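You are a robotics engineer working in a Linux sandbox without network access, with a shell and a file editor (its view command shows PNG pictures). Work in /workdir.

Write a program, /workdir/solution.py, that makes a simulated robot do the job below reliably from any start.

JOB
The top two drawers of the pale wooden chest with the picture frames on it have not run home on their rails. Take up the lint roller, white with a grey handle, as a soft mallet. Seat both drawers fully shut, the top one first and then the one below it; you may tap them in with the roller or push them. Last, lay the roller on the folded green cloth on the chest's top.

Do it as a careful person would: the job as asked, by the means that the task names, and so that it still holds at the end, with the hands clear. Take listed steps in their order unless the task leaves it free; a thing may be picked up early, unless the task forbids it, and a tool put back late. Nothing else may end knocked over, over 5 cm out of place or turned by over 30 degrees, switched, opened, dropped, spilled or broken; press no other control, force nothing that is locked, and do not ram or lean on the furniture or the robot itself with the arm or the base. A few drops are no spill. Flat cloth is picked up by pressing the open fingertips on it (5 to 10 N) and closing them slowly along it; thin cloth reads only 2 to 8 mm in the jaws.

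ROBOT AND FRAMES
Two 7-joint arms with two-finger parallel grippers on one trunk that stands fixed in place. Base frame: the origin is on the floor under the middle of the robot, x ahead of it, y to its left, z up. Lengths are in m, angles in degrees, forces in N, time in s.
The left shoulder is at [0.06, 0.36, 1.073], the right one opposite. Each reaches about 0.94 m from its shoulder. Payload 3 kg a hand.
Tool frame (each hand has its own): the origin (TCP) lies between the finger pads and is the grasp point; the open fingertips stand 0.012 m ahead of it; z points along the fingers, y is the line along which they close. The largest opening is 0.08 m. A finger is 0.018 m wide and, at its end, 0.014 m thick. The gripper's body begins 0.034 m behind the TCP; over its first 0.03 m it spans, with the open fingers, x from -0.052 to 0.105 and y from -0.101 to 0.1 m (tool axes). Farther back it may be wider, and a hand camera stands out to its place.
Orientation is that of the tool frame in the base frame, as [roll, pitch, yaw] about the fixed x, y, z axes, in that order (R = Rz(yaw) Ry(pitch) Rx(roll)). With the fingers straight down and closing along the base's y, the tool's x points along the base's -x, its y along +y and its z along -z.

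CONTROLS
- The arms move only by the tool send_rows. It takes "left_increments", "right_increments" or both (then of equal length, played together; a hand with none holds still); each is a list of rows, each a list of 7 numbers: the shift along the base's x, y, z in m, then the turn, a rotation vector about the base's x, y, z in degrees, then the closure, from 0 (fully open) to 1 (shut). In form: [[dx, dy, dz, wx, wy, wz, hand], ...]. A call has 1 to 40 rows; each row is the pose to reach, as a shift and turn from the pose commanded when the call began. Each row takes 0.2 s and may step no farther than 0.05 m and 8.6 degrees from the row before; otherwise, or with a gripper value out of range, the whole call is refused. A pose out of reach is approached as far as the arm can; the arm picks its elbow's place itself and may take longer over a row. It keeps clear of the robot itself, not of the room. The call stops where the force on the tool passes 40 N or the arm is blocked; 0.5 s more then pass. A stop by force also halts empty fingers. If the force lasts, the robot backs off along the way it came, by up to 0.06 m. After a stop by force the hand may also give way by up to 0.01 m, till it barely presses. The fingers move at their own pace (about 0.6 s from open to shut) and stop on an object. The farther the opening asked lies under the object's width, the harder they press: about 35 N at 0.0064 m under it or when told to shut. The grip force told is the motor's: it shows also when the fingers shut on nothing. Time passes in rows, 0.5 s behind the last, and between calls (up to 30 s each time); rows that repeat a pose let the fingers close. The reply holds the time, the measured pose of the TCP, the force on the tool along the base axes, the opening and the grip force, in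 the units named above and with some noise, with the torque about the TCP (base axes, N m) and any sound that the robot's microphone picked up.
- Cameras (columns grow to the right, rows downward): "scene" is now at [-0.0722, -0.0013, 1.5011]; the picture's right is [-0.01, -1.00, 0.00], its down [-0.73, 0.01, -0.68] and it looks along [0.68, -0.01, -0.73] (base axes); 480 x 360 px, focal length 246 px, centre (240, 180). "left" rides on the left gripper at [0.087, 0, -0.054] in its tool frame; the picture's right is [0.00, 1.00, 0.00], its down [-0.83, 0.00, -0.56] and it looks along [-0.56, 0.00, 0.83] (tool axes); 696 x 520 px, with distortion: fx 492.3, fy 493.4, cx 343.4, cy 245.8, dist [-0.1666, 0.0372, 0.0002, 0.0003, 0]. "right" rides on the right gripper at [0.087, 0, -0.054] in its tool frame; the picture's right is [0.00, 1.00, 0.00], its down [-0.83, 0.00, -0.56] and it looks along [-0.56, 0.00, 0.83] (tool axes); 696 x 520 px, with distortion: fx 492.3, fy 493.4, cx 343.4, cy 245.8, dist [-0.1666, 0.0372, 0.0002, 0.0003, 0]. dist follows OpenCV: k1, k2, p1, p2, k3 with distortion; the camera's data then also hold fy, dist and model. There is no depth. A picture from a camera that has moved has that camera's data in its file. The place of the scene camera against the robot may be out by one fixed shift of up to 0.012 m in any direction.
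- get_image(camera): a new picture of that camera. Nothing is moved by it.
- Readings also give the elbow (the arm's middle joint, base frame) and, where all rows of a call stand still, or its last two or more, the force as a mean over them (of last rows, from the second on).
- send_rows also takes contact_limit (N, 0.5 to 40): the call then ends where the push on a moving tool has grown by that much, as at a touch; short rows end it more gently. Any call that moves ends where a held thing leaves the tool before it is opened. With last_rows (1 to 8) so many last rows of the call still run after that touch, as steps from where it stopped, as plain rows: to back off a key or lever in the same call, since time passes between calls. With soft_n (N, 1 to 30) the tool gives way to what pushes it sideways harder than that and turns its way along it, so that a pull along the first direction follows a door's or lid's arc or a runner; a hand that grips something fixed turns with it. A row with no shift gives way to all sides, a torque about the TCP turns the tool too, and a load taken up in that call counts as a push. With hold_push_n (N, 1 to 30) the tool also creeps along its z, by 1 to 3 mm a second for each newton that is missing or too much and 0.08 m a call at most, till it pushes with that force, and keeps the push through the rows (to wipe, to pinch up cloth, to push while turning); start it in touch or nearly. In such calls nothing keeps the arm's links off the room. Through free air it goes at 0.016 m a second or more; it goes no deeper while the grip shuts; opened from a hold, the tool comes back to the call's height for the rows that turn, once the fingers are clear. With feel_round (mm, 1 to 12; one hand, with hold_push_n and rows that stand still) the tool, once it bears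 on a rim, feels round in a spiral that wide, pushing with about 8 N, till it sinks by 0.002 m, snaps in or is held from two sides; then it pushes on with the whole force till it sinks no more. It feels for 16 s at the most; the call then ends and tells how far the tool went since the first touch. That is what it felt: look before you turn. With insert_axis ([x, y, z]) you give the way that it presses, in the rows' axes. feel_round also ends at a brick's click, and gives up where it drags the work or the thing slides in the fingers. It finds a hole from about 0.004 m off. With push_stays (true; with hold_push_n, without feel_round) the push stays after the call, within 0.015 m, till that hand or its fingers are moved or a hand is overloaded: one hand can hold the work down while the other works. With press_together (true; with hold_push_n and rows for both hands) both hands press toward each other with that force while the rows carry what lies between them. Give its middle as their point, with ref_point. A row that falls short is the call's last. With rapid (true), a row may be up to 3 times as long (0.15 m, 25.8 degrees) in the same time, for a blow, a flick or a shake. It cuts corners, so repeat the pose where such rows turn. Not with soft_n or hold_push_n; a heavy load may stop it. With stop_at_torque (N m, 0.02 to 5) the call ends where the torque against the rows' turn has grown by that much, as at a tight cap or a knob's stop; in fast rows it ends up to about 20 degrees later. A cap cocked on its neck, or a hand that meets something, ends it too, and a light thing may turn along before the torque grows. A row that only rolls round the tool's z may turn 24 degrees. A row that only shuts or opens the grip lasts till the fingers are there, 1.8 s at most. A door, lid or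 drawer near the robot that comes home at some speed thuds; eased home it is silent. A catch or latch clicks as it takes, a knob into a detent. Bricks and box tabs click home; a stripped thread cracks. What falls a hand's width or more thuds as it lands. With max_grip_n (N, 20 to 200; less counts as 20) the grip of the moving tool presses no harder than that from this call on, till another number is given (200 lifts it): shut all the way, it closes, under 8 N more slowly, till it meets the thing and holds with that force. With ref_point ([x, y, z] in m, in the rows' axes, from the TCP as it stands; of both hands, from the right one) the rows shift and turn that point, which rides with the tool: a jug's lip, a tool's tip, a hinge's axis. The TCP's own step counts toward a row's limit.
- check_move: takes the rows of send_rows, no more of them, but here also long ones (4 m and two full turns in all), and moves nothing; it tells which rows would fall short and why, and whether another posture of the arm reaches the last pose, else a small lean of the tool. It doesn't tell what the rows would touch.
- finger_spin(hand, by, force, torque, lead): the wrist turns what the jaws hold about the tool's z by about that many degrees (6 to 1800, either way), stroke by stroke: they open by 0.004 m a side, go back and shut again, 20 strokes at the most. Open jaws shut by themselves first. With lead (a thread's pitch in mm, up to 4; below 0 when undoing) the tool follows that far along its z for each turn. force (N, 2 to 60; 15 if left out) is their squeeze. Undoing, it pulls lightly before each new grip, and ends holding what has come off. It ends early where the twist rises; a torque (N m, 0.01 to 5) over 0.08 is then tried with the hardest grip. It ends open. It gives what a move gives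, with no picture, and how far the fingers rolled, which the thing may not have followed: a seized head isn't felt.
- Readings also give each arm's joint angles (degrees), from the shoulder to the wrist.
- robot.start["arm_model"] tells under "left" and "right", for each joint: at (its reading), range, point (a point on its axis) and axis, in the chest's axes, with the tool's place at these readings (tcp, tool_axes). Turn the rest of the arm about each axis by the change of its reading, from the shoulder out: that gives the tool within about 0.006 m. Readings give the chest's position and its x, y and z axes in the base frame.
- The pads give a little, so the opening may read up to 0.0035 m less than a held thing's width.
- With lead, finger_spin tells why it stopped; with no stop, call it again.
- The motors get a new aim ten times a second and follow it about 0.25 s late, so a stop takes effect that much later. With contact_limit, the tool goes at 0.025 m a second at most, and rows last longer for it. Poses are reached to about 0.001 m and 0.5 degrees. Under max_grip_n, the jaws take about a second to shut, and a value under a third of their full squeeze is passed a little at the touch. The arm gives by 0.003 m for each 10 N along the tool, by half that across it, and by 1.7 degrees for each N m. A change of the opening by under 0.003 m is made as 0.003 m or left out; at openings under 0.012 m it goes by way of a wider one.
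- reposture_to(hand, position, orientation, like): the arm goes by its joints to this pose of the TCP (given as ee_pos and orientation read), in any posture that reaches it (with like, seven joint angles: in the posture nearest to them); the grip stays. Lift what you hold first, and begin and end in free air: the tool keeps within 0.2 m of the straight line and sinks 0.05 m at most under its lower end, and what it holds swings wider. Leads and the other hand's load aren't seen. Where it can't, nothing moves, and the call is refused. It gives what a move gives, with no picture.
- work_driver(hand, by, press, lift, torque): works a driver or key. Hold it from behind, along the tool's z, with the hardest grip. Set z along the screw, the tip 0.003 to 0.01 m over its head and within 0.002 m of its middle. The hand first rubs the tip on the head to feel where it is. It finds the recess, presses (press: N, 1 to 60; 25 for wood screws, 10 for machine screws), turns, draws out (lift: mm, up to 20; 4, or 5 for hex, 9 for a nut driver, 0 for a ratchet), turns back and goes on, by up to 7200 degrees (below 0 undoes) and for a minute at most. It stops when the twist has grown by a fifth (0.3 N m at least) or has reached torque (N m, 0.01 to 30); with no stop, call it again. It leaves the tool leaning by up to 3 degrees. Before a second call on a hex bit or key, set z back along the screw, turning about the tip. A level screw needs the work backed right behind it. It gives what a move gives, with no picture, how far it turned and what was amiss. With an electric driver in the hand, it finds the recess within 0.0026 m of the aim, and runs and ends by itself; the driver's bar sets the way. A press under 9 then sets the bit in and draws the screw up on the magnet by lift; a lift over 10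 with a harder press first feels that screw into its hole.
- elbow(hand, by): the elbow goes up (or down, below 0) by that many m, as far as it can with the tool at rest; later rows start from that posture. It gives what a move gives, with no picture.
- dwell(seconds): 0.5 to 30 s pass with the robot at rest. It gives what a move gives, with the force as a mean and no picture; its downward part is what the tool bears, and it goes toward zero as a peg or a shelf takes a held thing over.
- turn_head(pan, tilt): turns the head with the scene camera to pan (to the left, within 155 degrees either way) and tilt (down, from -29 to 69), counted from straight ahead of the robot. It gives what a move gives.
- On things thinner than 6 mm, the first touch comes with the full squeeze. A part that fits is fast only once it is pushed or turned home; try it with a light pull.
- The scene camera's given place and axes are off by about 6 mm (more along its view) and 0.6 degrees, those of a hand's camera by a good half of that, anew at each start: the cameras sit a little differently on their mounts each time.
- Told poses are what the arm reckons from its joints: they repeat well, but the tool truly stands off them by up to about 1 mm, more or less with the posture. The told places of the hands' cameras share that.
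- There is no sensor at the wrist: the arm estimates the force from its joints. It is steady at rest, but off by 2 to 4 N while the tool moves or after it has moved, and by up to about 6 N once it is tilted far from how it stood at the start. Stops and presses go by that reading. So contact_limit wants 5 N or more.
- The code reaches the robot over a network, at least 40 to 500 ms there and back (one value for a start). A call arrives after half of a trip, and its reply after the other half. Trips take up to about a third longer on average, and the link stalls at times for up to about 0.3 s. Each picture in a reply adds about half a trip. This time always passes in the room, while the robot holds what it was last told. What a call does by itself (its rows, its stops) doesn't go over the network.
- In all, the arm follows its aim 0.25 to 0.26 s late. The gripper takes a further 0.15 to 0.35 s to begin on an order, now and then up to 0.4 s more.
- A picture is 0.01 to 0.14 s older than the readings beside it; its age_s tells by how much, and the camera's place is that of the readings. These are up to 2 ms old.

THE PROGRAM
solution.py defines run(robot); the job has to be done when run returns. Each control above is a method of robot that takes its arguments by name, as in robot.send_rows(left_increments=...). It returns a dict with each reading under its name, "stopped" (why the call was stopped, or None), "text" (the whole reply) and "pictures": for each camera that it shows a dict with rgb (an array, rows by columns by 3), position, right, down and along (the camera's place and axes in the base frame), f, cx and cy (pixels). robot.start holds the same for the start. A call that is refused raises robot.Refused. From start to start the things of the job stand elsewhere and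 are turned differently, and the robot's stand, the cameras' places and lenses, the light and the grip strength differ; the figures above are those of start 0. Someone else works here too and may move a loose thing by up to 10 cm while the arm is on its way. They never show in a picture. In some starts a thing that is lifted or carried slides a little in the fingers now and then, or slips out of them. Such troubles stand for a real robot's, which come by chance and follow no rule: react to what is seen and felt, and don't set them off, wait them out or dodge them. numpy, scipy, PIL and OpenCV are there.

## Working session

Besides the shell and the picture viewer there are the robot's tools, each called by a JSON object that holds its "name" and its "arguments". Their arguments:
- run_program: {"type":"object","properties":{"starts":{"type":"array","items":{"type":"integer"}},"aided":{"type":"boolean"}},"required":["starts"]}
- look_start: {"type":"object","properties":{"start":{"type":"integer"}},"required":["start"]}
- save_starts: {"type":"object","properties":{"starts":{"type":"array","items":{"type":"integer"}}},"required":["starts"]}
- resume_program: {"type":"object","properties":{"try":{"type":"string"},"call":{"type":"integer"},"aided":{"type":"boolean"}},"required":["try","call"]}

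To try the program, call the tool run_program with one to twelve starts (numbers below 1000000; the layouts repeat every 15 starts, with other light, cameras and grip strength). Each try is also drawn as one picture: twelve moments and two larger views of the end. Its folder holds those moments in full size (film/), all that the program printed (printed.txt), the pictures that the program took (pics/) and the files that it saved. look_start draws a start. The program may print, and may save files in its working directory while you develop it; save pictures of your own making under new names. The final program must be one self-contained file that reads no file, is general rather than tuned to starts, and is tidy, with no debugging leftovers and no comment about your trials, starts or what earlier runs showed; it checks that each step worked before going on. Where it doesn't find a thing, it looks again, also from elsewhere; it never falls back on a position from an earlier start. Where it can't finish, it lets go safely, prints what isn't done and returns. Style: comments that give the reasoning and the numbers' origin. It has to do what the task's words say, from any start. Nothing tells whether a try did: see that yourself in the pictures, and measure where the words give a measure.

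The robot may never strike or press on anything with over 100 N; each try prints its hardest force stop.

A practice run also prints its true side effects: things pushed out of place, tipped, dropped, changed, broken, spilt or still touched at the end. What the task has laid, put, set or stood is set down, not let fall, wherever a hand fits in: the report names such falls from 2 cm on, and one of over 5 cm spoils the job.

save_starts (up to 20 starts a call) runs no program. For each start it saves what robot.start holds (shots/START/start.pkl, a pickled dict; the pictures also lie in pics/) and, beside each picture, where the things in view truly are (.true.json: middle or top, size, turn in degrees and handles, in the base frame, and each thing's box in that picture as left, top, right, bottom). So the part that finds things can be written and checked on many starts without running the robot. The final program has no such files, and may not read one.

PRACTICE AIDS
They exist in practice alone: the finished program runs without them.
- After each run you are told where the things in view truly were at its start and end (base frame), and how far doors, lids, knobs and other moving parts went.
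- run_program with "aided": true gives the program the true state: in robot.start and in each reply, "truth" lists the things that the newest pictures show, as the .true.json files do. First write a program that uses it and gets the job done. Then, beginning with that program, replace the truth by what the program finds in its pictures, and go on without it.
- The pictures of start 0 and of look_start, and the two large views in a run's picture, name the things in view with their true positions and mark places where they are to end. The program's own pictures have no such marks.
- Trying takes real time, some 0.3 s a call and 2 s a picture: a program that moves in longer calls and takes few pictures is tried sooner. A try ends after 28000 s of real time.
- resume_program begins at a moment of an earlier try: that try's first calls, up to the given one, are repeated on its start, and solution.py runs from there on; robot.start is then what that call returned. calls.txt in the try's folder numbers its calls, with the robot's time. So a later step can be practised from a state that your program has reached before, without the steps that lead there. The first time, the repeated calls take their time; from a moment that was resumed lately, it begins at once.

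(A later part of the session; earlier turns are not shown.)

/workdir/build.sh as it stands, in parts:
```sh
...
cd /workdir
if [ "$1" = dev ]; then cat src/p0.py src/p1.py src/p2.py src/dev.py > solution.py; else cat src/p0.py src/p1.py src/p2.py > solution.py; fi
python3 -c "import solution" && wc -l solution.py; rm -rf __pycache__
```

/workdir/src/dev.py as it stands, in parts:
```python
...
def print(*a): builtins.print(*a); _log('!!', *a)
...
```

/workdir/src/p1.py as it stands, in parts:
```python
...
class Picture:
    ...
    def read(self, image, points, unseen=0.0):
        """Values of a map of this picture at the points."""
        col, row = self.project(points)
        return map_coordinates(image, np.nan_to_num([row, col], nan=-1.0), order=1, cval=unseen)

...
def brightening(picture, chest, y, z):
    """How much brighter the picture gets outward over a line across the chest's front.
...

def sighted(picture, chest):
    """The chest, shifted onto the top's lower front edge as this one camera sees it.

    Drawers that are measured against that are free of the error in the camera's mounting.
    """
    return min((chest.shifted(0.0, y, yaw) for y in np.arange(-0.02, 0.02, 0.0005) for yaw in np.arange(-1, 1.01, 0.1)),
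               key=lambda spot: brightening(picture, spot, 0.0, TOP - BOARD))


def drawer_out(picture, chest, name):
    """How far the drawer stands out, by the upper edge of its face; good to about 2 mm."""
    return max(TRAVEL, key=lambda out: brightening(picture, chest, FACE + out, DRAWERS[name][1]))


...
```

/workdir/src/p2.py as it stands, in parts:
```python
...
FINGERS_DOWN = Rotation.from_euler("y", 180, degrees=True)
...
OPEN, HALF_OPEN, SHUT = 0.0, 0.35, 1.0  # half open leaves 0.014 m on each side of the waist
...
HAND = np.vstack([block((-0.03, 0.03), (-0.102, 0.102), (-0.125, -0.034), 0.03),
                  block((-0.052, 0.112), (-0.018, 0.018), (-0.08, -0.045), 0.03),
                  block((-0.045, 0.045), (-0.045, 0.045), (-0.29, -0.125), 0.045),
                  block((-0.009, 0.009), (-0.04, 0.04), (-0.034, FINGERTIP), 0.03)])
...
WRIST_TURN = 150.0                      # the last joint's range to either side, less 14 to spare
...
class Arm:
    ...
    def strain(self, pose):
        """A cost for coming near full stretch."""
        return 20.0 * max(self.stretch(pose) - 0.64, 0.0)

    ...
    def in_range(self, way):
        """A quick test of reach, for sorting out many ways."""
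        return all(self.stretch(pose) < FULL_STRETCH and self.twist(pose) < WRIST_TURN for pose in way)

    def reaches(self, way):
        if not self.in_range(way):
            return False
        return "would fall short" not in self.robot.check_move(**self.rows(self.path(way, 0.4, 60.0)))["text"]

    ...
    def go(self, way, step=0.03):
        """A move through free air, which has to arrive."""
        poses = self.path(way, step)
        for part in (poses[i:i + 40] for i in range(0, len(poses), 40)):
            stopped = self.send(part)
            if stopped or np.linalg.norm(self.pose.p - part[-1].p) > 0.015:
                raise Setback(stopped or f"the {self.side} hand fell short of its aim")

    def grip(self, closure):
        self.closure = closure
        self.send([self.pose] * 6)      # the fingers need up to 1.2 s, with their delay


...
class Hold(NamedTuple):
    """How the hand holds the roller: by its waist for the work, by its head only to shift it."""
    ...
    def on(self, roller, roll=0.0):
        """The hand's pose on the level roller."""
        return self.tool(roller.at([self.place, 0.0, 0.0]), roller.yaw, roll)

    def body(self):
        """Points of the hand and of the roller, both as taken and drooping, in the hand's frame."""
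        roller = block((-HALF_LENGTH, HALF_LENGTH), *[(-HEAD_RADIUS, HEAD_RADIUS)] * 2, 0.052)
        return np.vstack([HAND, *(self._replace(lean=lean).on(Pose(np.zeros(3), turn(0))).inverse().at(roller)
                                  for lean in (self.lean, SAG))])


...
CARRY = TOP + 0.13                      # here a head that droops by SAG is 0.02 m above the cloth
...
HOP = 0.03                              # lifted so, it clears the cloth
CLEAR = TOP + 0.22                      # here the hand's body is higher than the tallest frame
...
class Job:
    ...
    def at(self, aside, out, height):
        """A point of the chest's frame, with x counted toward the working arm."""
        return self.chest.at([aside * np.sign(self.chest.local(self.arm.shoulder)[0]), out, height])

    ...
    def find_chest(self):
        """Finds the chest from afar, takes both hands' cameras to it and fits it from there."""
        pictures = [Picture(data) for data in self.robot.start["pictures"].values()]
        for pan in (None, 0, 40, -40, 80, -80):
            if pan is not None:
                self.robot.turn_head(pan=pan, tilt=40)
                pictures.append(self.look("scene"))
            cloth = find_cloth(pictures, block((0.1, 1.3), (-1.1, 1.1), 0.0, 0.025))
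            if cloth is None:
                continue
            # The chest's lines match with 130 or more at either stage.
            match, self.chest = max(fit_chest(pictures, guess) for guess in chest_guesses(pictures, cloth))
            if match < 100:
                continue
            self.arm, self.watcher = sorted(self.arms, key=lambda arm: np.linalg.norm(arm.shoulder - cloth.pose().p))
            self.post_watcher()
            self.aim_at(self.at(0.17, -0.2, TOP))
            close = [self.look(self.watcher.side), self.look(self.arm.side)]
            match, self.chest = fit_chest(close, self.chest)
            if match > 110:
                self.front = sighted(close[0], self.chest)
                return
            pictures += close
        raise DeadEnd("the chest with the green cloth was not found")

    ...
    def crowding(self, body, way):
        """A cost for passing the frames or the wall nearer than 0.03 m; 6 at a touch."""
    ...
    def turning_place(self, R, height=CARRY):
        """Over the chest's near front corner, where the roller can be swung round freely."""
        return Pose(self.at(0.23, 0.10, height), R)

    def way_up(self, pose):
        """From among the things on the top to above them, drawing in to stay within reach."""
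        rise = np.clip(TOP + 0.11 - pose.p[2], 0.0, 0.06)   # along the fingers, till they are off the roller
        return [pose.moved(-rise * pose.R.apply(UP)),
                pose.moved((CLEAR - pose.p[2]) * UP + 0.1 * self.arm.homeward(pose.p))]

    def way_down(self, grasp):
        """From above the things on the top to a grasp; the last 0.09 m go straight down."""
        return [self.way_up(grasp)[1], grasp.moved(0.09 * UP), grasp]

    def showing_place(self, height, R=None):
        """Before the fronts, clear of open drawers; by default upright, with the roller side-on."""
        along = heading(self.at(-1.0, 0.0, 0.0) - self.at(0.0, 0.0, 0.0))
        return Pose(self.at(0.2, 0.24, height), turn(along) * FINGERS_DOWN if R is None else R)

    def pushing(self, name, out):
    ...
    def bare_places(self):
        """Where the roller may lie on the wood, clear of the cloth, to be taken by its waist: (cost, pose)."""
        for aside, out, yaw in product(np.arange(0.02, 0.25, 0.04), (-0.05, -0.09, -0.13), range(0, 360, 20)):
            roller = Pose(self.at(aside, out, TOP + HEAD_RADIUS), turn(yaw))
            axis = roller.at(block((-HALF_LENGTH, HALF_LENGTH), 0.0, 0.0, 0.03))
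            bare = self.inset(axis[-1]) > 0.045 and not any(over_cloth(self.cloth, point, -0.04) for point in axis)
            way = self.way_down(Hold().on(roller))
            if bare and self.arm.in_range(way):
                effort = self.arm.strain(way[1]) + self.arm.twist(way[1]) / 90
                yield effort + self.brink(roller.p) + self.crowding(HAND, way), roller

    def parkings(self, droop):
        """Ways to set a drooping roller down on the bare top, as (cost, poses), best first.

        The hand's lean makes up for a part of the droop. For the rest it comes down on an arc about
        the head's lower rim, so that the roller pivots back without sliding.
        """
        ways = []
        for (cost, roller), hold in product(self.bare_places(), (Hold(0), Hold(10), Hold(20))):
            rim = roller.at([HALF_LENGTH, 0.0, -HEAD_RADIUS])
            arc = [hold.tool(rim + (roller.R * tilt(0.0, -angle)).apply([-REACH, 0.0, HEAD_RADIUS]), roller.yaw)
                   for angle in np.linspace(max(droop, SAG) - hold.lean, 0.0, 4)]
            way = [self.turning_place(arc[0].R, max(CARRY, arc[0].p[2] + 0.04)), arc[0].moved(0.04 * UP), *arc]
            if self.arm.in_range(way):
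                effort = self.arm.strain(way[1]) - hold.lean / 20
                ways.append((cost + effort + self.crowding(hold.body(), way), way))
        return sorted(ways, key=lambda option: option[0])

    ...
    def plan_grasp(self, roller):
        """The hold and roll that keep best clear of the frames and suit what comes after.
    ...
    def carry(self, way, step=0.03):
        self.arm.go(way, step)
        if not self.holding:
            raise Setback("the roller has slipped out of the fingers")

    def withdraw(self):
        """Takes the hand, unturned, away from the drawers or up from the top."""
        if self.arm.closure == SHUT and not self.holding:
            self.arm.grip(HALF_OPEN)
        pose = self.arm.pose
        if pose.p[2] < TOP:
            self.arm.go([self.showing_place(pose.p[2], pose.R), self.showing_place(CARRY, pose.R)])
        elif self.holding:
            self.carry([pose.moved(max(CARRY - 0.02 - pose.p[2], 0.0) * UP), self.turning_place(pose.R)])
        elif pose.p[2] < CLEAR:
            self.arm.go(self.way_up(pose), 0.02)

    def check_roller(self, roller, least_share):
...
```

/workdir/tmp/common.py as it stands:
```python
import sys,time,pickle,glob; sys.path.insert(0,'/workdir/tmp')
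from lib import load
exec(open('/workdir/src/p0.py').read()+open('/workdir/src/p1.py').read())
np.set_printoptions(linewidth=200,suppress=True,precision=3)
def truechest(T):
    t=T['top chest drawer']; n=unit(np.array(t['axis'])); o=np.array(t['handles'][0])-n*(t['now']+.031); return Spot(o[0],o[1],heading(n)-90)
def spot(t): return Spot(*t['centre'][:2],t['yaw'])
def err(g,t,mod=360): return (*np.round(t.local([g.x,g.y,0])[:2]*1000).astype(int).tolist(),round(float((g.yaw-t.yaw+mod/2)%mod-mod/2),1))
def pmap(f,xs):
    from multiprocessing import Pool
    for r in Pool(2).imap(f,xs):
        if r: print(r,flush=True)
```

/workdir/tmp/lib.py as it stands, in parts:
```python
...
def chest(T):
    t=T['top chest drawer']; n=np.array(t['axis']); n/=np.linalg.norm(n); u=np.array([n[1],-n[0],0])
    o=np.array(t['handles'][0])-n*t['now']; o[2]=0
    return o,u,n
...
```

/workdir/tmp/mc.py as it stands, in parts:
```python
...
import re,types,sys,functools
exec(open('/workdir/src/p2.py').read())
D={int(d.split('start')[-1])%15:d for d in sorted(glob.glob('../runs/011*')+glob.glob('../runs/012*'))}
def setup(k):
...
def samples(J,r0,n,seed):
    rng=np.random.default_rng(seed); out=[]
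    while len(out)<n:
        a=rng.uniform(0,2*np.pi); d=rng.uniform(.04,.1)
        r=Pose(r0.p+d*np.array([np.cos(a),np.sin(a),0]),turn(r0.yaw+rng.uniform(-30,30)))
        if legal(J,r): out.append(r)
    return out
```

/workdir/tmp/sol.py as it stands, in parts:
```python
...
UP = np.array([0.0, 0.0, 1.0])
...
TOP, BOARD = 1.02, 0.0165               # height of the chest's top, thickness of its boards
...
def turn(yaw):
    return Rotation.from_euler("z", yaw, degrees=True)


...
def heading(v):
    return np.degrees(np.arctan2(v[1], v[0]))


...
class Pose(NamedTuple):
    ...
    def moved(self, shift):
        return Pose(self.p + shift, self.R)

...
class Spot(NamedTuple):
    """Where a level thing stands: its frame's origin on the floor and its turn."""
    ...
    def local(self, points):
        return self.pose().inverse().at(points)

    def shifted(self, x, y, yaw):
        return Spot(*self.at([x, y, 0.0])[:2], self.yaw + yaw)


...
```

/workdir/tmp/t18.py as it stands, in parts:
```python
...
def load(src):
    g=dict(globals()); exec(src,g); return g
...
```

```bash
cd /workdir && python3 - <<'E'
import re
s=open('src/p1.py').read()
old=s[s.index('def sighted('):s.index('def drawer_out')]
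new='''def sighted(picture, chest):
    """The chest, shifted onto the top's lower front edge as this one camera sees it.

    Drawers that are measured against that are free of the error in the camera's mounting. The
    fit of all lines may have taken the board's upper edge for the lower, 0.025 m off in a slanting
    view; but within 0.07 m no other line darkens by a quarter as much as the lower edge.
    """
    shifts = product(np.arange(-0.045, 0.045, 0.0005), np.arange(-1, 1.01, 0.2))
    return min((chest.shifted(0.0, y, yaw) for y, yaw in shifts),
               key=lambda spot: brightening(picture, spot, 0.0, TOP - BOARD))


'''
open('src/p1.py','w').write(s.replace(old,new))
s=open('src/p2.py').read()
s=s.replace('''                self.front = sighted(close[0], self.chest)
                return
''','''                self.front, from_above = (sighted(picture, self.chest) for picture in close)
                self.chest = Spot(*np.mean([self.front, from_above], axis=0))      # good to 0.009 m
                return
''')
open('src/p2.py','w').write(s)
E
cut -c1-230 runs/027_start337/log.txt | sed -n 14,60p; echo; cut -c1-230 runs/027_start332/log.txt | grep -v layings | sed -n 14,135p
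```

```text
     pic 2 right
     pic 3 left
     pic 4 scene
   find_cloth -> S(0.882,-0.182,-6.1) 0.1s
   fit_roller -> [P([0.707, -0.077, 1.046],-149), 0.6960] 0.1s
   find_frames -> {blue:S(0.807,0.074,264.2), pink:S(0.953,0.254,272.5), beige:S(1.015,0.007,267.4)} 1.3s
     pic 5 left
> take
   plan_grasp -> [(0, 0.0885, 180), -16]
     r t19.2 n10  p [0.6313, -0.1233, 1.1419] e [-1, 0, 2] F [1.9, 0.1, 2.2] gap 0.08 q7 -15.5 rot 0 elb [0.2, -0.32, 1.36] 
     pic 6 right
   fit_roller -> [P([0.706, -0.076, 1.046],-149), 0.7735] 0.1s
     r t25.0 n24 8.0 p [0.6314, -0.1238, 1.0486] e [1, -1, -2] F [0.1, 1.0, 2.8] gap 0.08 q7 -18.3 rot 0 elb [0.22, -0.32, 1.36] 
     pic 7 right
   fit_roller -> [P([0.704, -0.075, 1.046],-148), 0.6526] 0.1s
     r t27.7 n6  p [0.6318, -0.124, 1.0477] e [0, 0, -1] F [0.3, 0.9, 2.2] gap 0.0516 q7 -18.4 rot 0 elb [0.22, -0.32, 1.36] 
> shift
   first_in_reach -> [P([0.631, -0.123, 1.08],-149), P([0.631, -0.123, 1.08],-149), P([0.631, -0.123, 1.08],-60), P([0.717, -0.147, 1.08],-60)] 0.0s
     r t33.3 n23  p [0.7167, -0.1473, 1.0805] e [0, 0, 0] F [-1.1, 0.4, 0.0] gap 0.0516 q7 -97.2 rot 0 elb [0.32, -0.29, 1.25] 
     r t37.5 n18 12.0 p [0.7173, -0.1478, 1.0478] e [1, -1, 2] F [-0.4, 0.9, 6.8] gap 0.0516 q7 -97.2 rot 1 elb [0.32, -0.29, 1.26] 
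     r t39.3 n6  p [0.7176, -0.1479, 1.0468] e [0, 0, -1] F [-0.3, 0.4, 1.9] gap 0.08 q7 -97.5 rot 0 elb [0.32, -0.29, 1.26] 
> survey
> withdraw
     r t41.0 n13  p [0.7297, -0.1404, 1.098] e [107, 38, -142] F [0.7, 0.9, 0.3] gap 0.08 q7 -100.3 rot 0 elb [0.35, -0.26, 1.18] 
!! Setback: the right hand fell short of its aim.
> survey
> withdraw
     r t41.8 n10  p [0.7286, -0.1407, 1.1003] e [94, 31, -140] F [0.1, 0.2, 0.3] gap 0.08 q7 -100.2 rot 0 elb [0.35, -0.26, 1.18] 
!! Setback: the right hand fell short of its aim.
> survey
> withdraw
     r t42.6 n10  p [0.7285, -0.1408, 1.1009] e [95, 31, -139] F [0.6, 0.6, -0.7] gap 0.08 q7 -100.1 rot 0 elb [0.35, -0.26, 1.19] 
!! Setback: the right hand fell short of its aim.
> survey
> withdraw
     r t43.4 n10  p [0.7284, -0.1408, 1.1034] e [95, 31, -137] F [1.4, -0.5, -0.8] gap 0.08 q7 -100.2 rot 0 elb [0.35, -0.26, 1.19] 
!! Setback: the right hand fell short of its aim.
> survey
> withdraw
     r t44.2 n10  p [0.7275, -0.1404, 1.1046] e [94, 32, -135] F [0.9, 0.8, -0.4] gap 0.08 q7 -100.3 rot 0 elb [0.35, -0.26, 1.18] 
!! Setback: the right hand fell short of its aim.
> survey
> withdraw
     r t45.1 n10  p [0.727, -0.1407, 1.1064] e [94, 31, -134] F [0.3, -0.3, -0.6] gap 0.08 q7 -100.2 rot 0 elb [0.35, -0.26, 1.19] 
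!! Setback: the right hand fell short of its aim.
> survey
> withdraw

     pic 2 right
     pic 3 left
     pic 4 scene
   find_cloth -> S(0.833,-0.337,64.9) 0.1s
   fit_roller -> [P([0.622, -0.197, 1.046],153), 0.7696] 0.1s
   find_frames -> {blue:S(0.801,-0.052,266.4), pink:S(0.932,0.133,273.6), beige:S(1.002,-0.113,265.2)} 1.2s
     pic 5 left
> take
   plan_grasp -> [(-10, 0.059, 180), 0]
     r t21.7 n12  p [0.5697, -0.1693, 1.1406] e [1, 1, 0] F [-0.2, -1.6, 0.7] gap 0.0799 q7 52.1 rot 0 elb [0.1, -0.34, 1.4] 
     pic 6 right
   fit_roller -> [P([0.621, -0.197, 1.046],153), 0.6916] 0.1s
     r t27.8 n24 8.0 p [0.5675, -0.1701, 1.0502] e [-1, 0, 0] F [-0.2, -1.1, 0.8] gap 0.0799 q7 55.3 rot 0 elb [0.12, -0.33, 1.39] 
     pic 7 right
   fit_roller -> [P([0.619, -0.203, 1.046],149), 0.5494] 0.1s
     r t30.3 n6  p [0.5668, -0.1702, 1.0505] e [-1, 0, 0] F [0.3, -0.9, 0.6] gap 0.0513 q7 55.4 rot 0 elb [0.12, -0.33, 1.39] 
> shift
   first_in_reach -> [P([0.568, -0.17, 1.08],153), P([0.568, -0.17, 1.08],153), P([0.568, -0.17, 1.08],-140), P([0.616, -0.112, 1.08],-140)] 0.0s
     r t36.6 n19  p [0.6165, -0.112, 1.0792] e [0, 0, -1] F [-0.1, -0.6, -0.4] gap 0.051 q7 -17.8 rot 0 elb [0.16, -0.32, 1.38] 
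     r t40.8 n17 12.0 p [0.6168, -0.1121, 1.0508] e [0, 0, 5] F [0.0, -2.3, 6.9] gap 0.051 q7 -18.1 rot 1 elb [0.17, -0.32, 1.38] 
     r t42.8 n6  p [0.6168, -0.112, 1.0518] e [0, 0, 1] F [1.4, -0.6, -1.2] gap 0.0799 q7 -18.6 rot 1 elb [0.17, -0.32, 1.38] 
> survey
> withdraw
     r t46.0 n12  p [0.5256, -0.1524, 1.2392] e [0, 0, -1] F [1.4, -0.7, -1.0] gap 0.0799 q7 -19.8 rot 0 elb [0.05, -0.35, 1.4] 
     r t48.0 n5  p [0.5341, -0.2262, 1.3594] e [-1, -1, 1] F [0.1, -0.1, -1.4] gap 0.0799 q7 -0.4 rot 0 elb [0.1, -0.34, 1.4] 
     pic 8 right
     pic 9 left
     pic 10 scene
   find_cloth -> S(0.833,-0.338,64.0) 0.1s
   fit_roller -> [P([0.663, -0.073, 1.046],-139), 0.8191] 0.1s
   find_frames -> {blue:S(0.800,-0.053,266.7), pink:S(0.931,0.133,273.8), beige:S(1.002,-0.114,266.1)} 1.2s
     pic 11 left
> take
   plan_grasp -> [(0, 0.0885, 180), -16]
     r t54.6 n10  p [0.597, -0.1296, 1.1407] e [0, 1, 0] F [2.1, 0.1, 0.7] gap 0.0799 q7 -24.9 rot 0 elb [0.18, -0.32, 1.38] 
     pic 12 right
   fit_roller -> [P([0.663, -0.072, 1.046],-140), 0.7606] 0.1s
     r t60.8 n24 8.0 p [0.5971, -0.131, 1.0494] e [0, 0, -1] F [0.2, 1.6, 2.2] gap 0.0799 q7 -27.7 rot 0 elb [0.19, -0.32, 1.37] 
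     pic 13 right
   fit_roller -> [P([0.661, -0.069, 1.046],-137), 0.6035] 0.1s
     r t63.3 n6  p [0.597, -0.1316, 1.0485] e [0, -1, -1] F [-0.5, 2.1, 1.6] gap 0.0513 q7 -28.1 rot 0 elb [0.19, -0.32, 1.37] 
> shift
   first_in_reach -> [P([0.597, -0.131, 1.08],-140), P([0.597, -0.131, 1.08],-140), P([0.597, -0.131, 1.08],-140), P([0.595, -0.131, 1.08],-140)] 0.0s
     r t66.2 n6  p [0.5959, -0.1308, 1.0803] e [1, 1, 0] F [1.0, 0.0, -0.1] gap 0.0513 q7 -26.0 rot 1 elb [0.19, -0.32, 1.37] 
     r t70.6 n18 12.0 p [0.5958, -0.131, 1.0485] e [0, 0, 3] F [-1.0, 0.4, 3.9] gap 0.0513 q7 -27.2 rot 0 elb [0.19, -0.32, 1.37] 
     r t72.6 n6  p [0.5959, -0.131, 1.0485] e [0, 0, 0] F [0.4, 0.8, 0.3] gap 0.0799 q7 -27.2 rot 0 elb [0.19, -0.32, 1.37] 
> survey
> withdraw
     r t75.7 n12  p [0.5039, -0.1708, 1.24] e [0, 0, 0] F [0.0, -0.3, -1.7] gap 0.0799 q7 -24.3 rot 0 elb [0.08, -0.35, 1.4] 
     r t77.7 n5  p [0.5346, -0.2254, 1.3584] e [0, -1, 0] F [0.3, 0.3, -0.7] gap 0.0799 q7 -0.7 rot 0 elb [0.1, -0.34, 1.4] 
     pic 14 right
     pic 15 left
     pic 16 scene
   find_cloth -> S(0.833,-0.337,65.6) 0.1s
   fit_roller -> [P([0.663, -0.073, 1.046],-139), 0.8107] 0.1s
   find_frames -> {blue:S(0.800,-0.053,266.6), pink:S(0.933,0.132,274.0), beige:S(1.002,-0.113,265.0)} 1.2s
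     pic 17 left
> take
   plan_grasp -> [(0, np.float64(0.059), 180), 0] 2.6s
     r t89.8 n10  p [0.6184, -0.1101, 1.1415] e [0, 1, 1] F [-0.5, -0.4, 2.0] gap 0.0799 q7 -15.6 rot 0 elb [0.18, -0.31, 1.37] 
     pic 18 right
   fit_roller -> [P([0.636, -0.102, 1.046],-112), 0.0497] 0.2s
!! Setback: the roller is not where it was seen.
> survey
> withdraw
     r t92.9 n9  p [0.5275, -0.1515, 1.2386] e [0, -1, -1] F [1.6, -0.3, -0.3] gap 0.0799 q7 -18.2 rot 0 elb [0.09, -0.34, 1.4] 
     r t95.1 n5  p [0.5351, -0.2244, 1.3597] e [0, 0, 1] F [2.4, 0.3, -0.3] gap 0.0799 q7 -0.5 rot 0 elb [0.1, -0.34, 1.4] 
     pic 19 right
     pic 20 left
     pic 21 scene
   find_cloth -> S(0.834,-0.337,64.7) 0.1s
   fit_roller -> [P([0.661, -0.133, 1.046],-141), 0.6943] 0.1s
   find_frames -> {blue:S(0.800,-0.052,266.4), pink:S(0.931,0.133,273.3), beige:S(1.004,-0.117,266.5)} 1.2s
     pic 22 left
> take
   plan_grasp -> [(0, np.float64(0.059), 180), 0] 2.3s
     r t103.9 n10  p [0.6147, -0.17, 1.1405] e [0, 0, 0] F [0.7, -0.7, 0.9] gap 0.0799 q7 -20.0 rot 1 elb [0.16, -0.33, 1.38] 
     pic 23 right
   fit_roller -> [P([0.66, -0.132, 1.046],-141), 0.6837] 0.1s
     r t110.0 n24 8.0 p [0.6149, -0.17, 1.05] e [0, 0, 0] F [1.0, 0.4, 0.4] gap 0.0799 q7 -19.7 rot 0 elb [0.18, -0.32, 1.38] 
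     pic 24 right
   fit_roller -> [P([0.66, -0.131, 1.046],-139), 0.5963] 0.1s
     r t112.6 n6  p [0.615, -0.1702, 1.0491] e [0, 0, -1] F [0.8, 0.6, 0.7] gap 0.051 q7 -19.7 rot 0 elb [0.18, -0.33, 1.37] 
> shift
   first_in_reach -> [P([0.615, -0.17, 1.08],-141), P([0.615, -0.17, 1.08],-141), P([0.615, -0.17, 1.08],-80), P([0.673, -0.188, 1.08],-80)] 0.0s
     r t118.1 n18  p [0.6729, -0.1893, 1.081] e [0, -1, 0] F [-2.3, -0.2, -1.6] gap 0.051 q7 -82.9 rot 0 elb [0.22, -0.33, 1.36] 
     r t122.4 n18 12.0 p [0.673, -0.1884, 1.0495] e [0, 1, 4] F [-1.3, -0.7, 5.8] gap 0.051 q7 -82.8 rot 0 elb [0.22, -0.33, 1.35] 
     r t124.4 n6  p [0.673, -0.1875, 1.0493] e [0, 1, 0] F [-0.3, -1.2, -0.7] gap 0.0799 q7 -82.7 rot 0 elb [0.22, -0.33, 1.35] 
> survey
> withdraw
     r t127.8 n13  p [0.576, -0.2151, 1.2401] e [-1, 0, 0] F [0.7, 0.2, -2.1] gap 0.0799 q7 -85.5 rot 1 elb [0.12, -0.34, 1.39] 
     r t131.4 n13  p [0.5352, -0.224, 1.3587] e [0, 1, 0] F [1.4, -0.5, 0.0] gap 0.0799 q7 -0.9 rot 0 elb [0.1, -0.34, 1.4] 
     pic 25 right
     pic 26 left
     pic 27 scene
   find_cloth -> S(0.833,-0.336,65.3) 0.1s
   fit_roller -> [P([0.664, -0.131, 1.046],-81), 0.6236] 0.1s
   find_frames -> {blue:S(0.800,-0.052,266.3), pink:S(0.931,0.133,273.8), beige:S(1.001,-0.113,265.6)} 1.2s
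     pic 28 left
> take
   plan_grasp -> [(0, np.float64(0.059), 180), 0] 2.3s
     r t141.6 n17  p [0.6731, -0.1893, 1.1416] e [0, 0, 1] F [0.1, 0.1, -1.4] gap 0.0799 q7 -81.9 rot 0 elb [0.21, -0.33, 1.36] 
     pic 29 right
   fit_roller -> [P([0.662, -0.129, 1.046],-81), 0.6648] 0.1s
     r t147.7 n24 8.0 p [0.6714, -0.1883, 1.0491] e [0, -1, -1] F [0.8, 0.5, 0.5] gap 0.0799 q7 -81.8 rot 0 elb [0.22, -0.33, 1.35] 
     pic 30 right
   fit_roller -> [P([0.661, -0.129, 1.046],-81), 0.5455] 0.1s
     r t150.3 n6  p [0.6717, -0.1893, 1.0484] e [0, -1, -1] F [0.0, 1.1, 0.3] gap 0.051 q7 -81.9 rot 0 elb [0.22, -0.33, 1.35] 
> shift
   first_in_reach -> [P([0.671, -0.187, 1.08],-81), P([0.671, -0.187, 1.08],-81), P([0.671, -0.187, 1.08],-80), P([0.673, -0.188, 1.08],-80)] 0.0s
     r t153.4 n6  p [0.6726, -0.1875, 1.0802] e [0, 1, 0] F [-0.1, -1.0, -1.8] gap 0.051 q7 -82.0 rot 1 elb [0.22, -0.33, 1.36] 
     r t157.7 n18 12.0 p [0.6725, -0.1883, 1.0482] e [0, -1, 3] F [0.1, -1.0, 3.7] gap 0.051 q7 -82.1 rot 0 elb [0.23, -0.33, 1.35] 
     r t159.7 n6  p [0.6724, -0.1883, 1.0479] e [0, 0, 0] F [0.0, -0.5, -1.0] gap 0.0799 q7 -82.1 rot 0 elb [0.22, -0.33, 1.35] 
> survey
> withdraw
     r t163.1 n13  p [0.5763, -0.2157, 1.24] e [0, 0, 0] F [0.8, -0.6, -1.1] gap 0.0799 q7 -84.7 rot 0 elb [0.12, -0.34, 1.39] 
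     r t166.6 n12  p [0.5346, -0.2248, 1.3588] e [0, 0, 0] F [0.9, -0.1, 0.7] gap 0.0799 q7 -1.1 rot 0 elb [0.1, -0.34, 1.4] 
     pic 31 right
     pic 32 left
     pic 33 scene
   find_cloth -> S(0.833,-0.337,65.1) 0.1s
   fit_roller -> [P([0.663, -0.131, 1.046],-80), 0.6261] 0.1s
```

```bash
cd /workdir && python3 - <<'E'
import pickle,numpy as np
P=pickle.load(open('runs/027_start337/pics.pkl','rb'))
print(P[-1][2]['right_joint angles'], P[-1][2]['text'][:600])
d=pickle.load(open('shots/7/start.pkl','rb'))
m=d['arm_model']['right']
for k,v in m.items(): print(k,np.round(v,3).tolist())
E
tail -5 runs/027_start337/log.txt | cut -c1-250; cat tmp/mc.py; cat tmp/t21.py; cat tmp/elb.py
```

```text
[9.9, 15.3, 9.2, 101.9, 14.2, 67.1, -18.3] taken
at [14.16, -10.35, 5.73, 103.76, 1.03, 86.52, 19.82]
range [[-164.0, 164.0], [-99.0, 99.0], [-164.0, 164.0], [6.0, 174.0], [-164.0, 164.0], [-33.0, 179.0], [-209.0, 119.0]]
point [[0.06, -0.36, 0.0], [0.06, -0.36, 0.0], [0.005, -0.374, 0.311], [0.081, -0.346, 0.326], [0.446, -0.214, 0.385], [0.446, -0.214, 0.385], [0.529, -0.184, 0.278]]
axis [[0.0, 0.0, 1.0], [-0.245, 0.97, 0.0], [-0.174, -0.044, 0.984], [-0.339, 0.941, -0.018], [0.94, 0.337, -0.06], [-0.338, 0.941, 0.0], [0.0, 0.0, -1.0]]
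!! Setback: the right hand fell short of its aim.
> withdraw
     r t52.9 n9  p [0.7229, -0.1396, 1.1211] e [94, 32, -119] F [0.7, -0.1, 0.2] gap 0.08 q7 -101.2 rot 0 elb [0.35, -0.26, 1.18] 
!! The hand could not be cleared away: the right hand fell short of its aim.
!! Stopped, because there were too many setbacks. Not done: shutting the top drawer, shutting the second drawer, laying the roller on the cloth.
from common import *
import re,types,sys,functools
exec(open('/workdir/src/p2.py').read())
D={int(d.split('start')[-1])%15:d for d in sorted(glob.glob('../runs/011*')+glob.glob('../runs/012*'))}
def setup(k):
    d=D[k]; L=open(d+'/log.txt').read(); st,T=load(k)
    J=Job(types.SimpleNamespace(start=st)); J.watcher,J.arm=J.arms; J.arm.reaches=J.arm.in_range
    sp=lambda m: Spot(*map(float,m))
    J.chest=sp(re.findall(r'fit_chest -> \[\S+ S\((\S+),(\S+),(\S+)\)',L)[-1]); J.cloth=sp(re.findall(r'find_cloth -> S\((\S+),(\S+),(\S+)\)',L[L.index('> survey'):])[0])
    J.frames={m[0]:sp(m[1:]) for m in re.findall(r'(\w+):S\(([^,]+),([^,]+),([^)]+)\)',re.findall(r'find_frames.*',L)[0])}
    m=re.findall(r'fit_roller -> \[P\(\[(\S+), (\S+), (\S+)\],(\S+)\)',L)[0]
    J.layings=functools.cache(J.layings)
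    return J,Pose(np.array(m[:3],float),turn(float(m[3])))
OUT=np.array([(x,s*w,0) for x,w in PROFILE for s in (-1,1)])
def legal(J,r):
    P=r.at(OUT); l=J.chest.local(P)
    if np.abs(l[:,0]).max()>HALF_WIDTH+.01 or l[:,1].max()>.01 or l[:,1].min()<-DEPTH: return False
    if any(over_cloth(J.cloth,p,-.005) for p in P): return False
    for n,s in J.frames.items():
        w,h,dp,_=FRAMES[n]; x,y,_=s.local(P).T
        if ((np.abs(x)<w/2+.01)&(y>-.01)&(y<dp+.01)).any(): return False
    return True
def samples(J,r0,n,seed):
    rng=np.random.default_rng(seed); out=[]
    while len(out)<n:
        a=rng.uniform(0,2*np.pi); d=rng.uniform(.04,.1)
        r=Pose(r0.p+d*np.array([np.cos(a),np.sin(a),0]),turn(r0.yaw+rng.uniform(-30,30)))
        if legal(J,r): out.append(r)
    return out
from mc import *
def job(k):
    J,r0=setup(k); none=head=0; cr=[]; sw=[]; again=0; T=[0,0]; bp=list(J.bare_places()); J.bare_places=lambda: bp
    h0=J.plan_grasp(r0)
    for r in samples(J,r0,40,k):
        t=time.process_time()
        try: hold,roll=J.plan_grasp(r)
        except Setback: none+=1; continue
        T[0]=max(T[0],time.process_time()-t)
        way=J.way_down(hold.on(r,roll))
        head+=hold.by_head; cr.append(J.crowding(HAND,way+([] if hold.by_head else [way[1],J.turning_place(way[0].R)])))
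        if hold.by_head:
            J.hold=hold; t=time.process_time(); W=J.shifts(r,roll); T[1]=max(T[1],time.process_time()-t)
            if not W: sw.append((99,0)); continue
            w=W[0][1]; sw.append((J.crowding(hold.body(),w),J.crowding(hold.body(),w[:1]*2)))
            g=hold.on(Pose(np.zeros(3),turn(0)),roll); R=w[-1].R*g.R.inv(); r2=Pose(w[-1].p-HOP*UP-R.apply(g.p),R)
            again+=J.plan_grasp(r2)[0].by_head
    cr=np.array(cr); sw=np.array(sw).reshape(-1,2)
    return f'{k} {tuple(h0[0])}{h0[1]} places {len(bp)} none {none} head {head} crowd>3 {(cr>3).sum()} max {cr.max():.1f} | shift>3 {np.round(sw[sw[:,0]>3],1).tolist()} again {again} T{np.round(T,1)}'
pmap(job,[7,13,6,8])
import sys,glob,re,numpy as np
sys.path.insert(0,'/workdir')
import solution as S
for d in sorted(glob.glob(f'/workdir/runs/{sys.argv[1]}_start*'), key=lambda d:int(d.split('start')[-1])):
    L=open(d+'/log.txt').read()
    c=S.Spot(*map(float,re.findall(r'fit_chest -> \[\S+ S\((\S+),(\S+),(\S+)\)',L)[-1]))
    o=[]
    for m in re.finditer(r'n\d+ 3\d\.0 p (\[.*?\]).*elb (\[.*?\])',L):
        o.append((np.round(c.local(np.array(eval(m[1]))),2).tolist(),np.round(c.local(np.array(eval(m[2]))),2).tolist()))
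    print(d.split('start')[-1], o[-1], np.round(c.local(np.array([.06,-.36,1.07])),2))Traceback (most recent call last):
  File "<stdin>", line 6, in <module>
    return _wrapfunc(a, 'round', decimals=decimals, out=out)
    return _wrapit(obj, method, *args, **kwds)
    result = getattr(arr, method)(*args, **kwds)
numpy._core._exceptions._UFuncOutputCastingError: Cannot cast ufunc 'multiply' output from dtype('float64') to dtype('bool') with casting rule 'same_kind'
```

View /workdir/runs/027_start337/film.png

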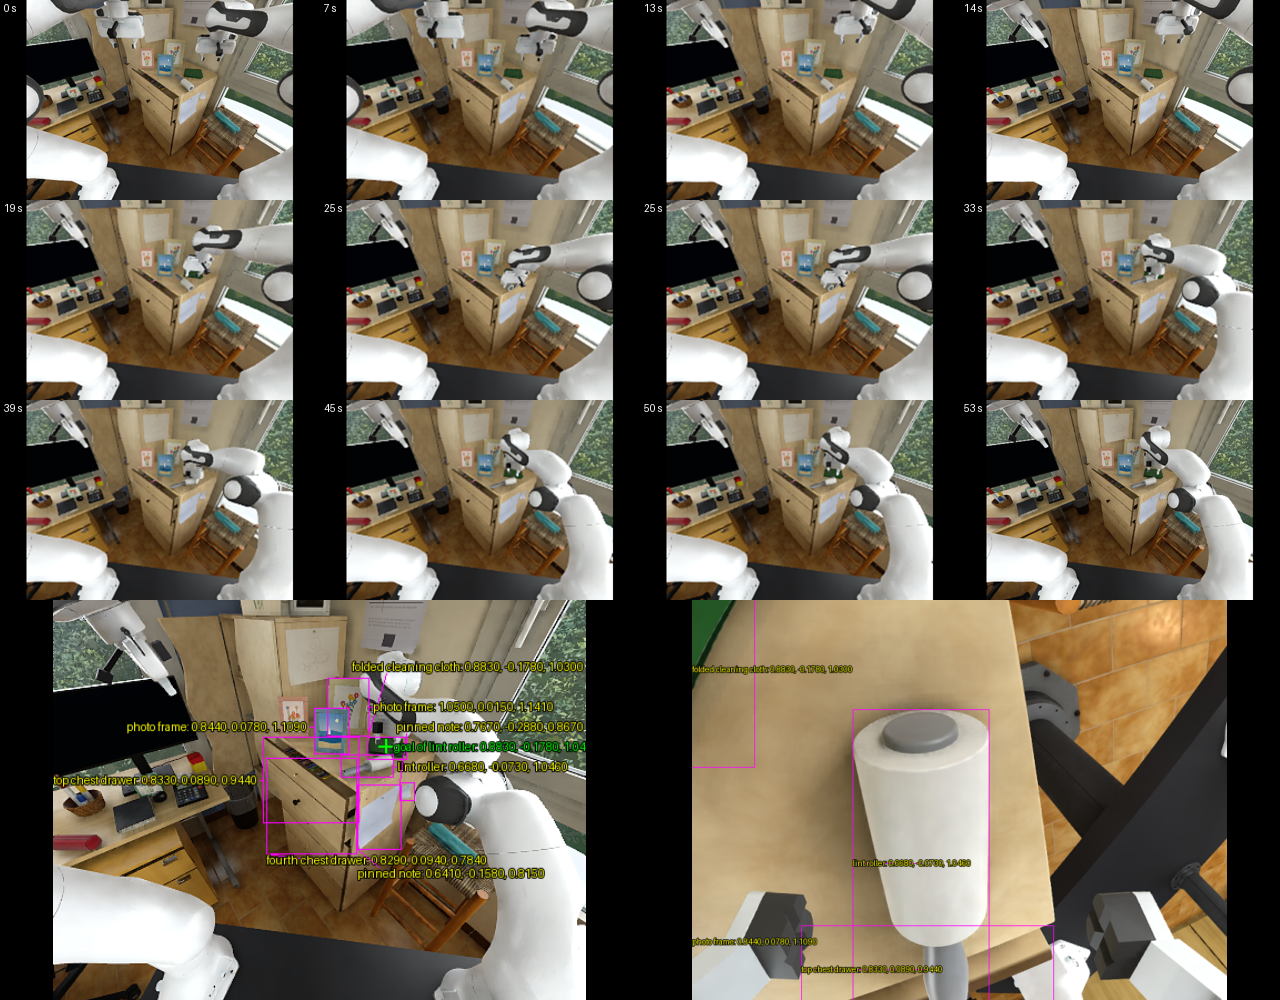

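```bash
cd /workdir && python3 - <<'E'
s=open('src/p2.py').read()
def rep(a,b):
    global s
    assert s.count(a)==1,(s.count(a),a)
    s=s.replace(a,b)
rep('''    def showing_place(self, height, R=None):
        """Before the fronts, clear of open drawers; by default upright, with the roller side-on."""
        along = heading(self.at(-1.0, 0.0, 0.0) - self.at(0.0, 0.0, 0.0))
        return Pose(self.at(0.2, 0.24, height), turn(along) * FINGERS_DOWN if R is None else R)
''','''    def showing_place(self, height):
        """Before the fronts and clear of open drawers, upright, with the roller side-on."""
        along = heading(self.at(-1.0, 0.0, 0.0) - self.at(0.0, 0.0, 0.0))
        return Pose(self.at(0.2, 0.24, height), turn(along) * FINGERS_DOWN)
''')
rep('''        """Takes the hand, unturned, away from the drawers or up from the top."""
        if self.arm.closure == SHUT and not self.holding:
            self.arm.grip(HALF_OPEN)
        pose = self.arm.pose
        if pose.p[2] < TOP:
            self.arm.go([self.showing_place(pose.p[2], pose.R), self.showing_place(CARRY, pose.R)])
        elif self.holding:
            self.carry([pose.moved(max(CARRY - 0.02 - pose.p[2], 0.0) * UP), self.turning_place(pose.R)])
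        elif pose.p[2] < CLEAR:
            self.arm.go(self.way_up(pose), 0.02)
''','''        """Takes the hand away from the drawers or up from the top."""
        if self.arm.closure == SHUT and not self.holding:
            self.arm.grip(HALF_OPEN)
        pose, move = self.arm.pose, self.carry if self.holding else self.arm.go
        if pose.p[2] < TOP:
            move([self.showing_place(pose.p[2]), self.showing_place(CARRY)])
        elif self.holding or pose.p[2] < CLEAR - 0.01:
            lifted = pose.moved(max(CARRY - 0.02 - pose.p[2], 0.0) * UP)
            way = [lifted, self.turning_place(pose.R)] if self.holding else self.way_up(pose)
            # An outstretched arm cannot rise before it has drawn in.
            move(way if self.arm.reaches(way) else way[1:], 0.02)
''')
rep('''            way = self.way_down(Hold().on(roller))
            if bare and self.arm.in_range(way):
                effort = self.arm.strain(way[1]) + self.arm.twist(way[1]) / 90
''','''            way = self.way_down(Hold().on(roller))
            twist = self.arm.twist(way[1])      # carrying it on to the turning place adds up to 20
            if bare and twist < WRIST_TURN - 30.0 and self.arm.in_range(way):
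                effort = self.arm.strain(way[1]) + twist / 90
''')
rep('''            if self.arm.in_range(way):
                effort = (draw + np''','''            if self.arm.in_range(way + self.way_up(last.moved(-HOP * UP))):
                effort = (draw + np''')
open('src/p2.py','w').write(s)
E
cd tmp && cat > t35.py <<'E'
from mc import *
import random
# from random head holds: does one shift always lead to a waist grasp, and is the way up in range?
def job(k):
    J,r0=setup(k); bp=list(J.bare_places()); J.bare_places=lambda: bp
    rnd=random.Random(k); n=none=again=0; worst=0; bad=[]
    for r in [r0]+samples(J,r0,11,k):
        o=[(Hold(l,x,f),ro) for l,x,f,ro in product((0,10,-10),(0.059,0.0885),(0,180),(0,-8,8,-16,16))]; rnd.shuffle(o)
        o=[(h,ro) for h,ro in o if J.arm.in_range(J.way_down(h.on(r,ro))) and J.crowding(HAND,J.way_down(h.on(r,ro)))<2][:1]
        for hold,roll in o:
            J.hold=hold; W=J.shifts(r,roll); n+=1
            if not W: none+=1; continue
            w=W[0][1]; worst=max(worst,J.crowding(hold.body(),w))
            g=hold.on(Pose(np.zeros(3),turn(0)),roll); R=w[-1].R*g.R.inv(); r2=Pose(w[-1].p-HOP*UP-R.apply(g.p)+[rnd.gauss(0,.004),rnd.gauss(0,.004),0],turn(rnd.gauss(0,3))*R)
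            if J.plan_grasp(r2)[0].by_head: again+=1; bad.append((np.round(J.chest.local(r2.p)[:2],2).tolist(),round(r2.yaw)))
    return f'{k} places {len(bp)} n {n} none {none} again {again} worst crowd {worst:.1f} {bad}'
pmap(job,range(15))
E
time python3 t35.py
```

```text
0 places 62 n 7 none 0 again 0 worst crowd 1.2 []
1 places 6 n 1 none 0 again 0 worst crowd 0.0 []
2 places 91 n 12 none 0 again 0 worst crowd 0.9 []
3 places 61 n 6 none 0 again 0 worst crowd 0.0 []
4 places 69 n 9 none 0 again 0 worst crowd 1.4 []
5 places 71 n 12 none 0 again 0 worst crowd 2.2 []
6 places 42 n 12 none 1 again 0 worst crowd 0.0 []
7 places 35 n 12 none 1 again 0 worst crowd 3.9 []
8 places 34 n 12 none 1 again 0 worst crowd 0.3 []
9 places 52 n 8 none 0 again 0 worst crowd 0.7 []
10 places 18 n 8 none 0 again 0 worst crowd 1.1 []
11 places 83 n 11 none 0 again 0 worst crowd 0.0 []
12 places 91 n 12 none 0 again 0 worst crowd 2.6 []
13 places 111 n 12 none 0 again 0 worst crowd 11.8 []
14 places 70 n 12 none 0 again 0 worst crowd 0.1 []
real	0m57.453s
user	1m47.829s
sys	0m0.363s
```

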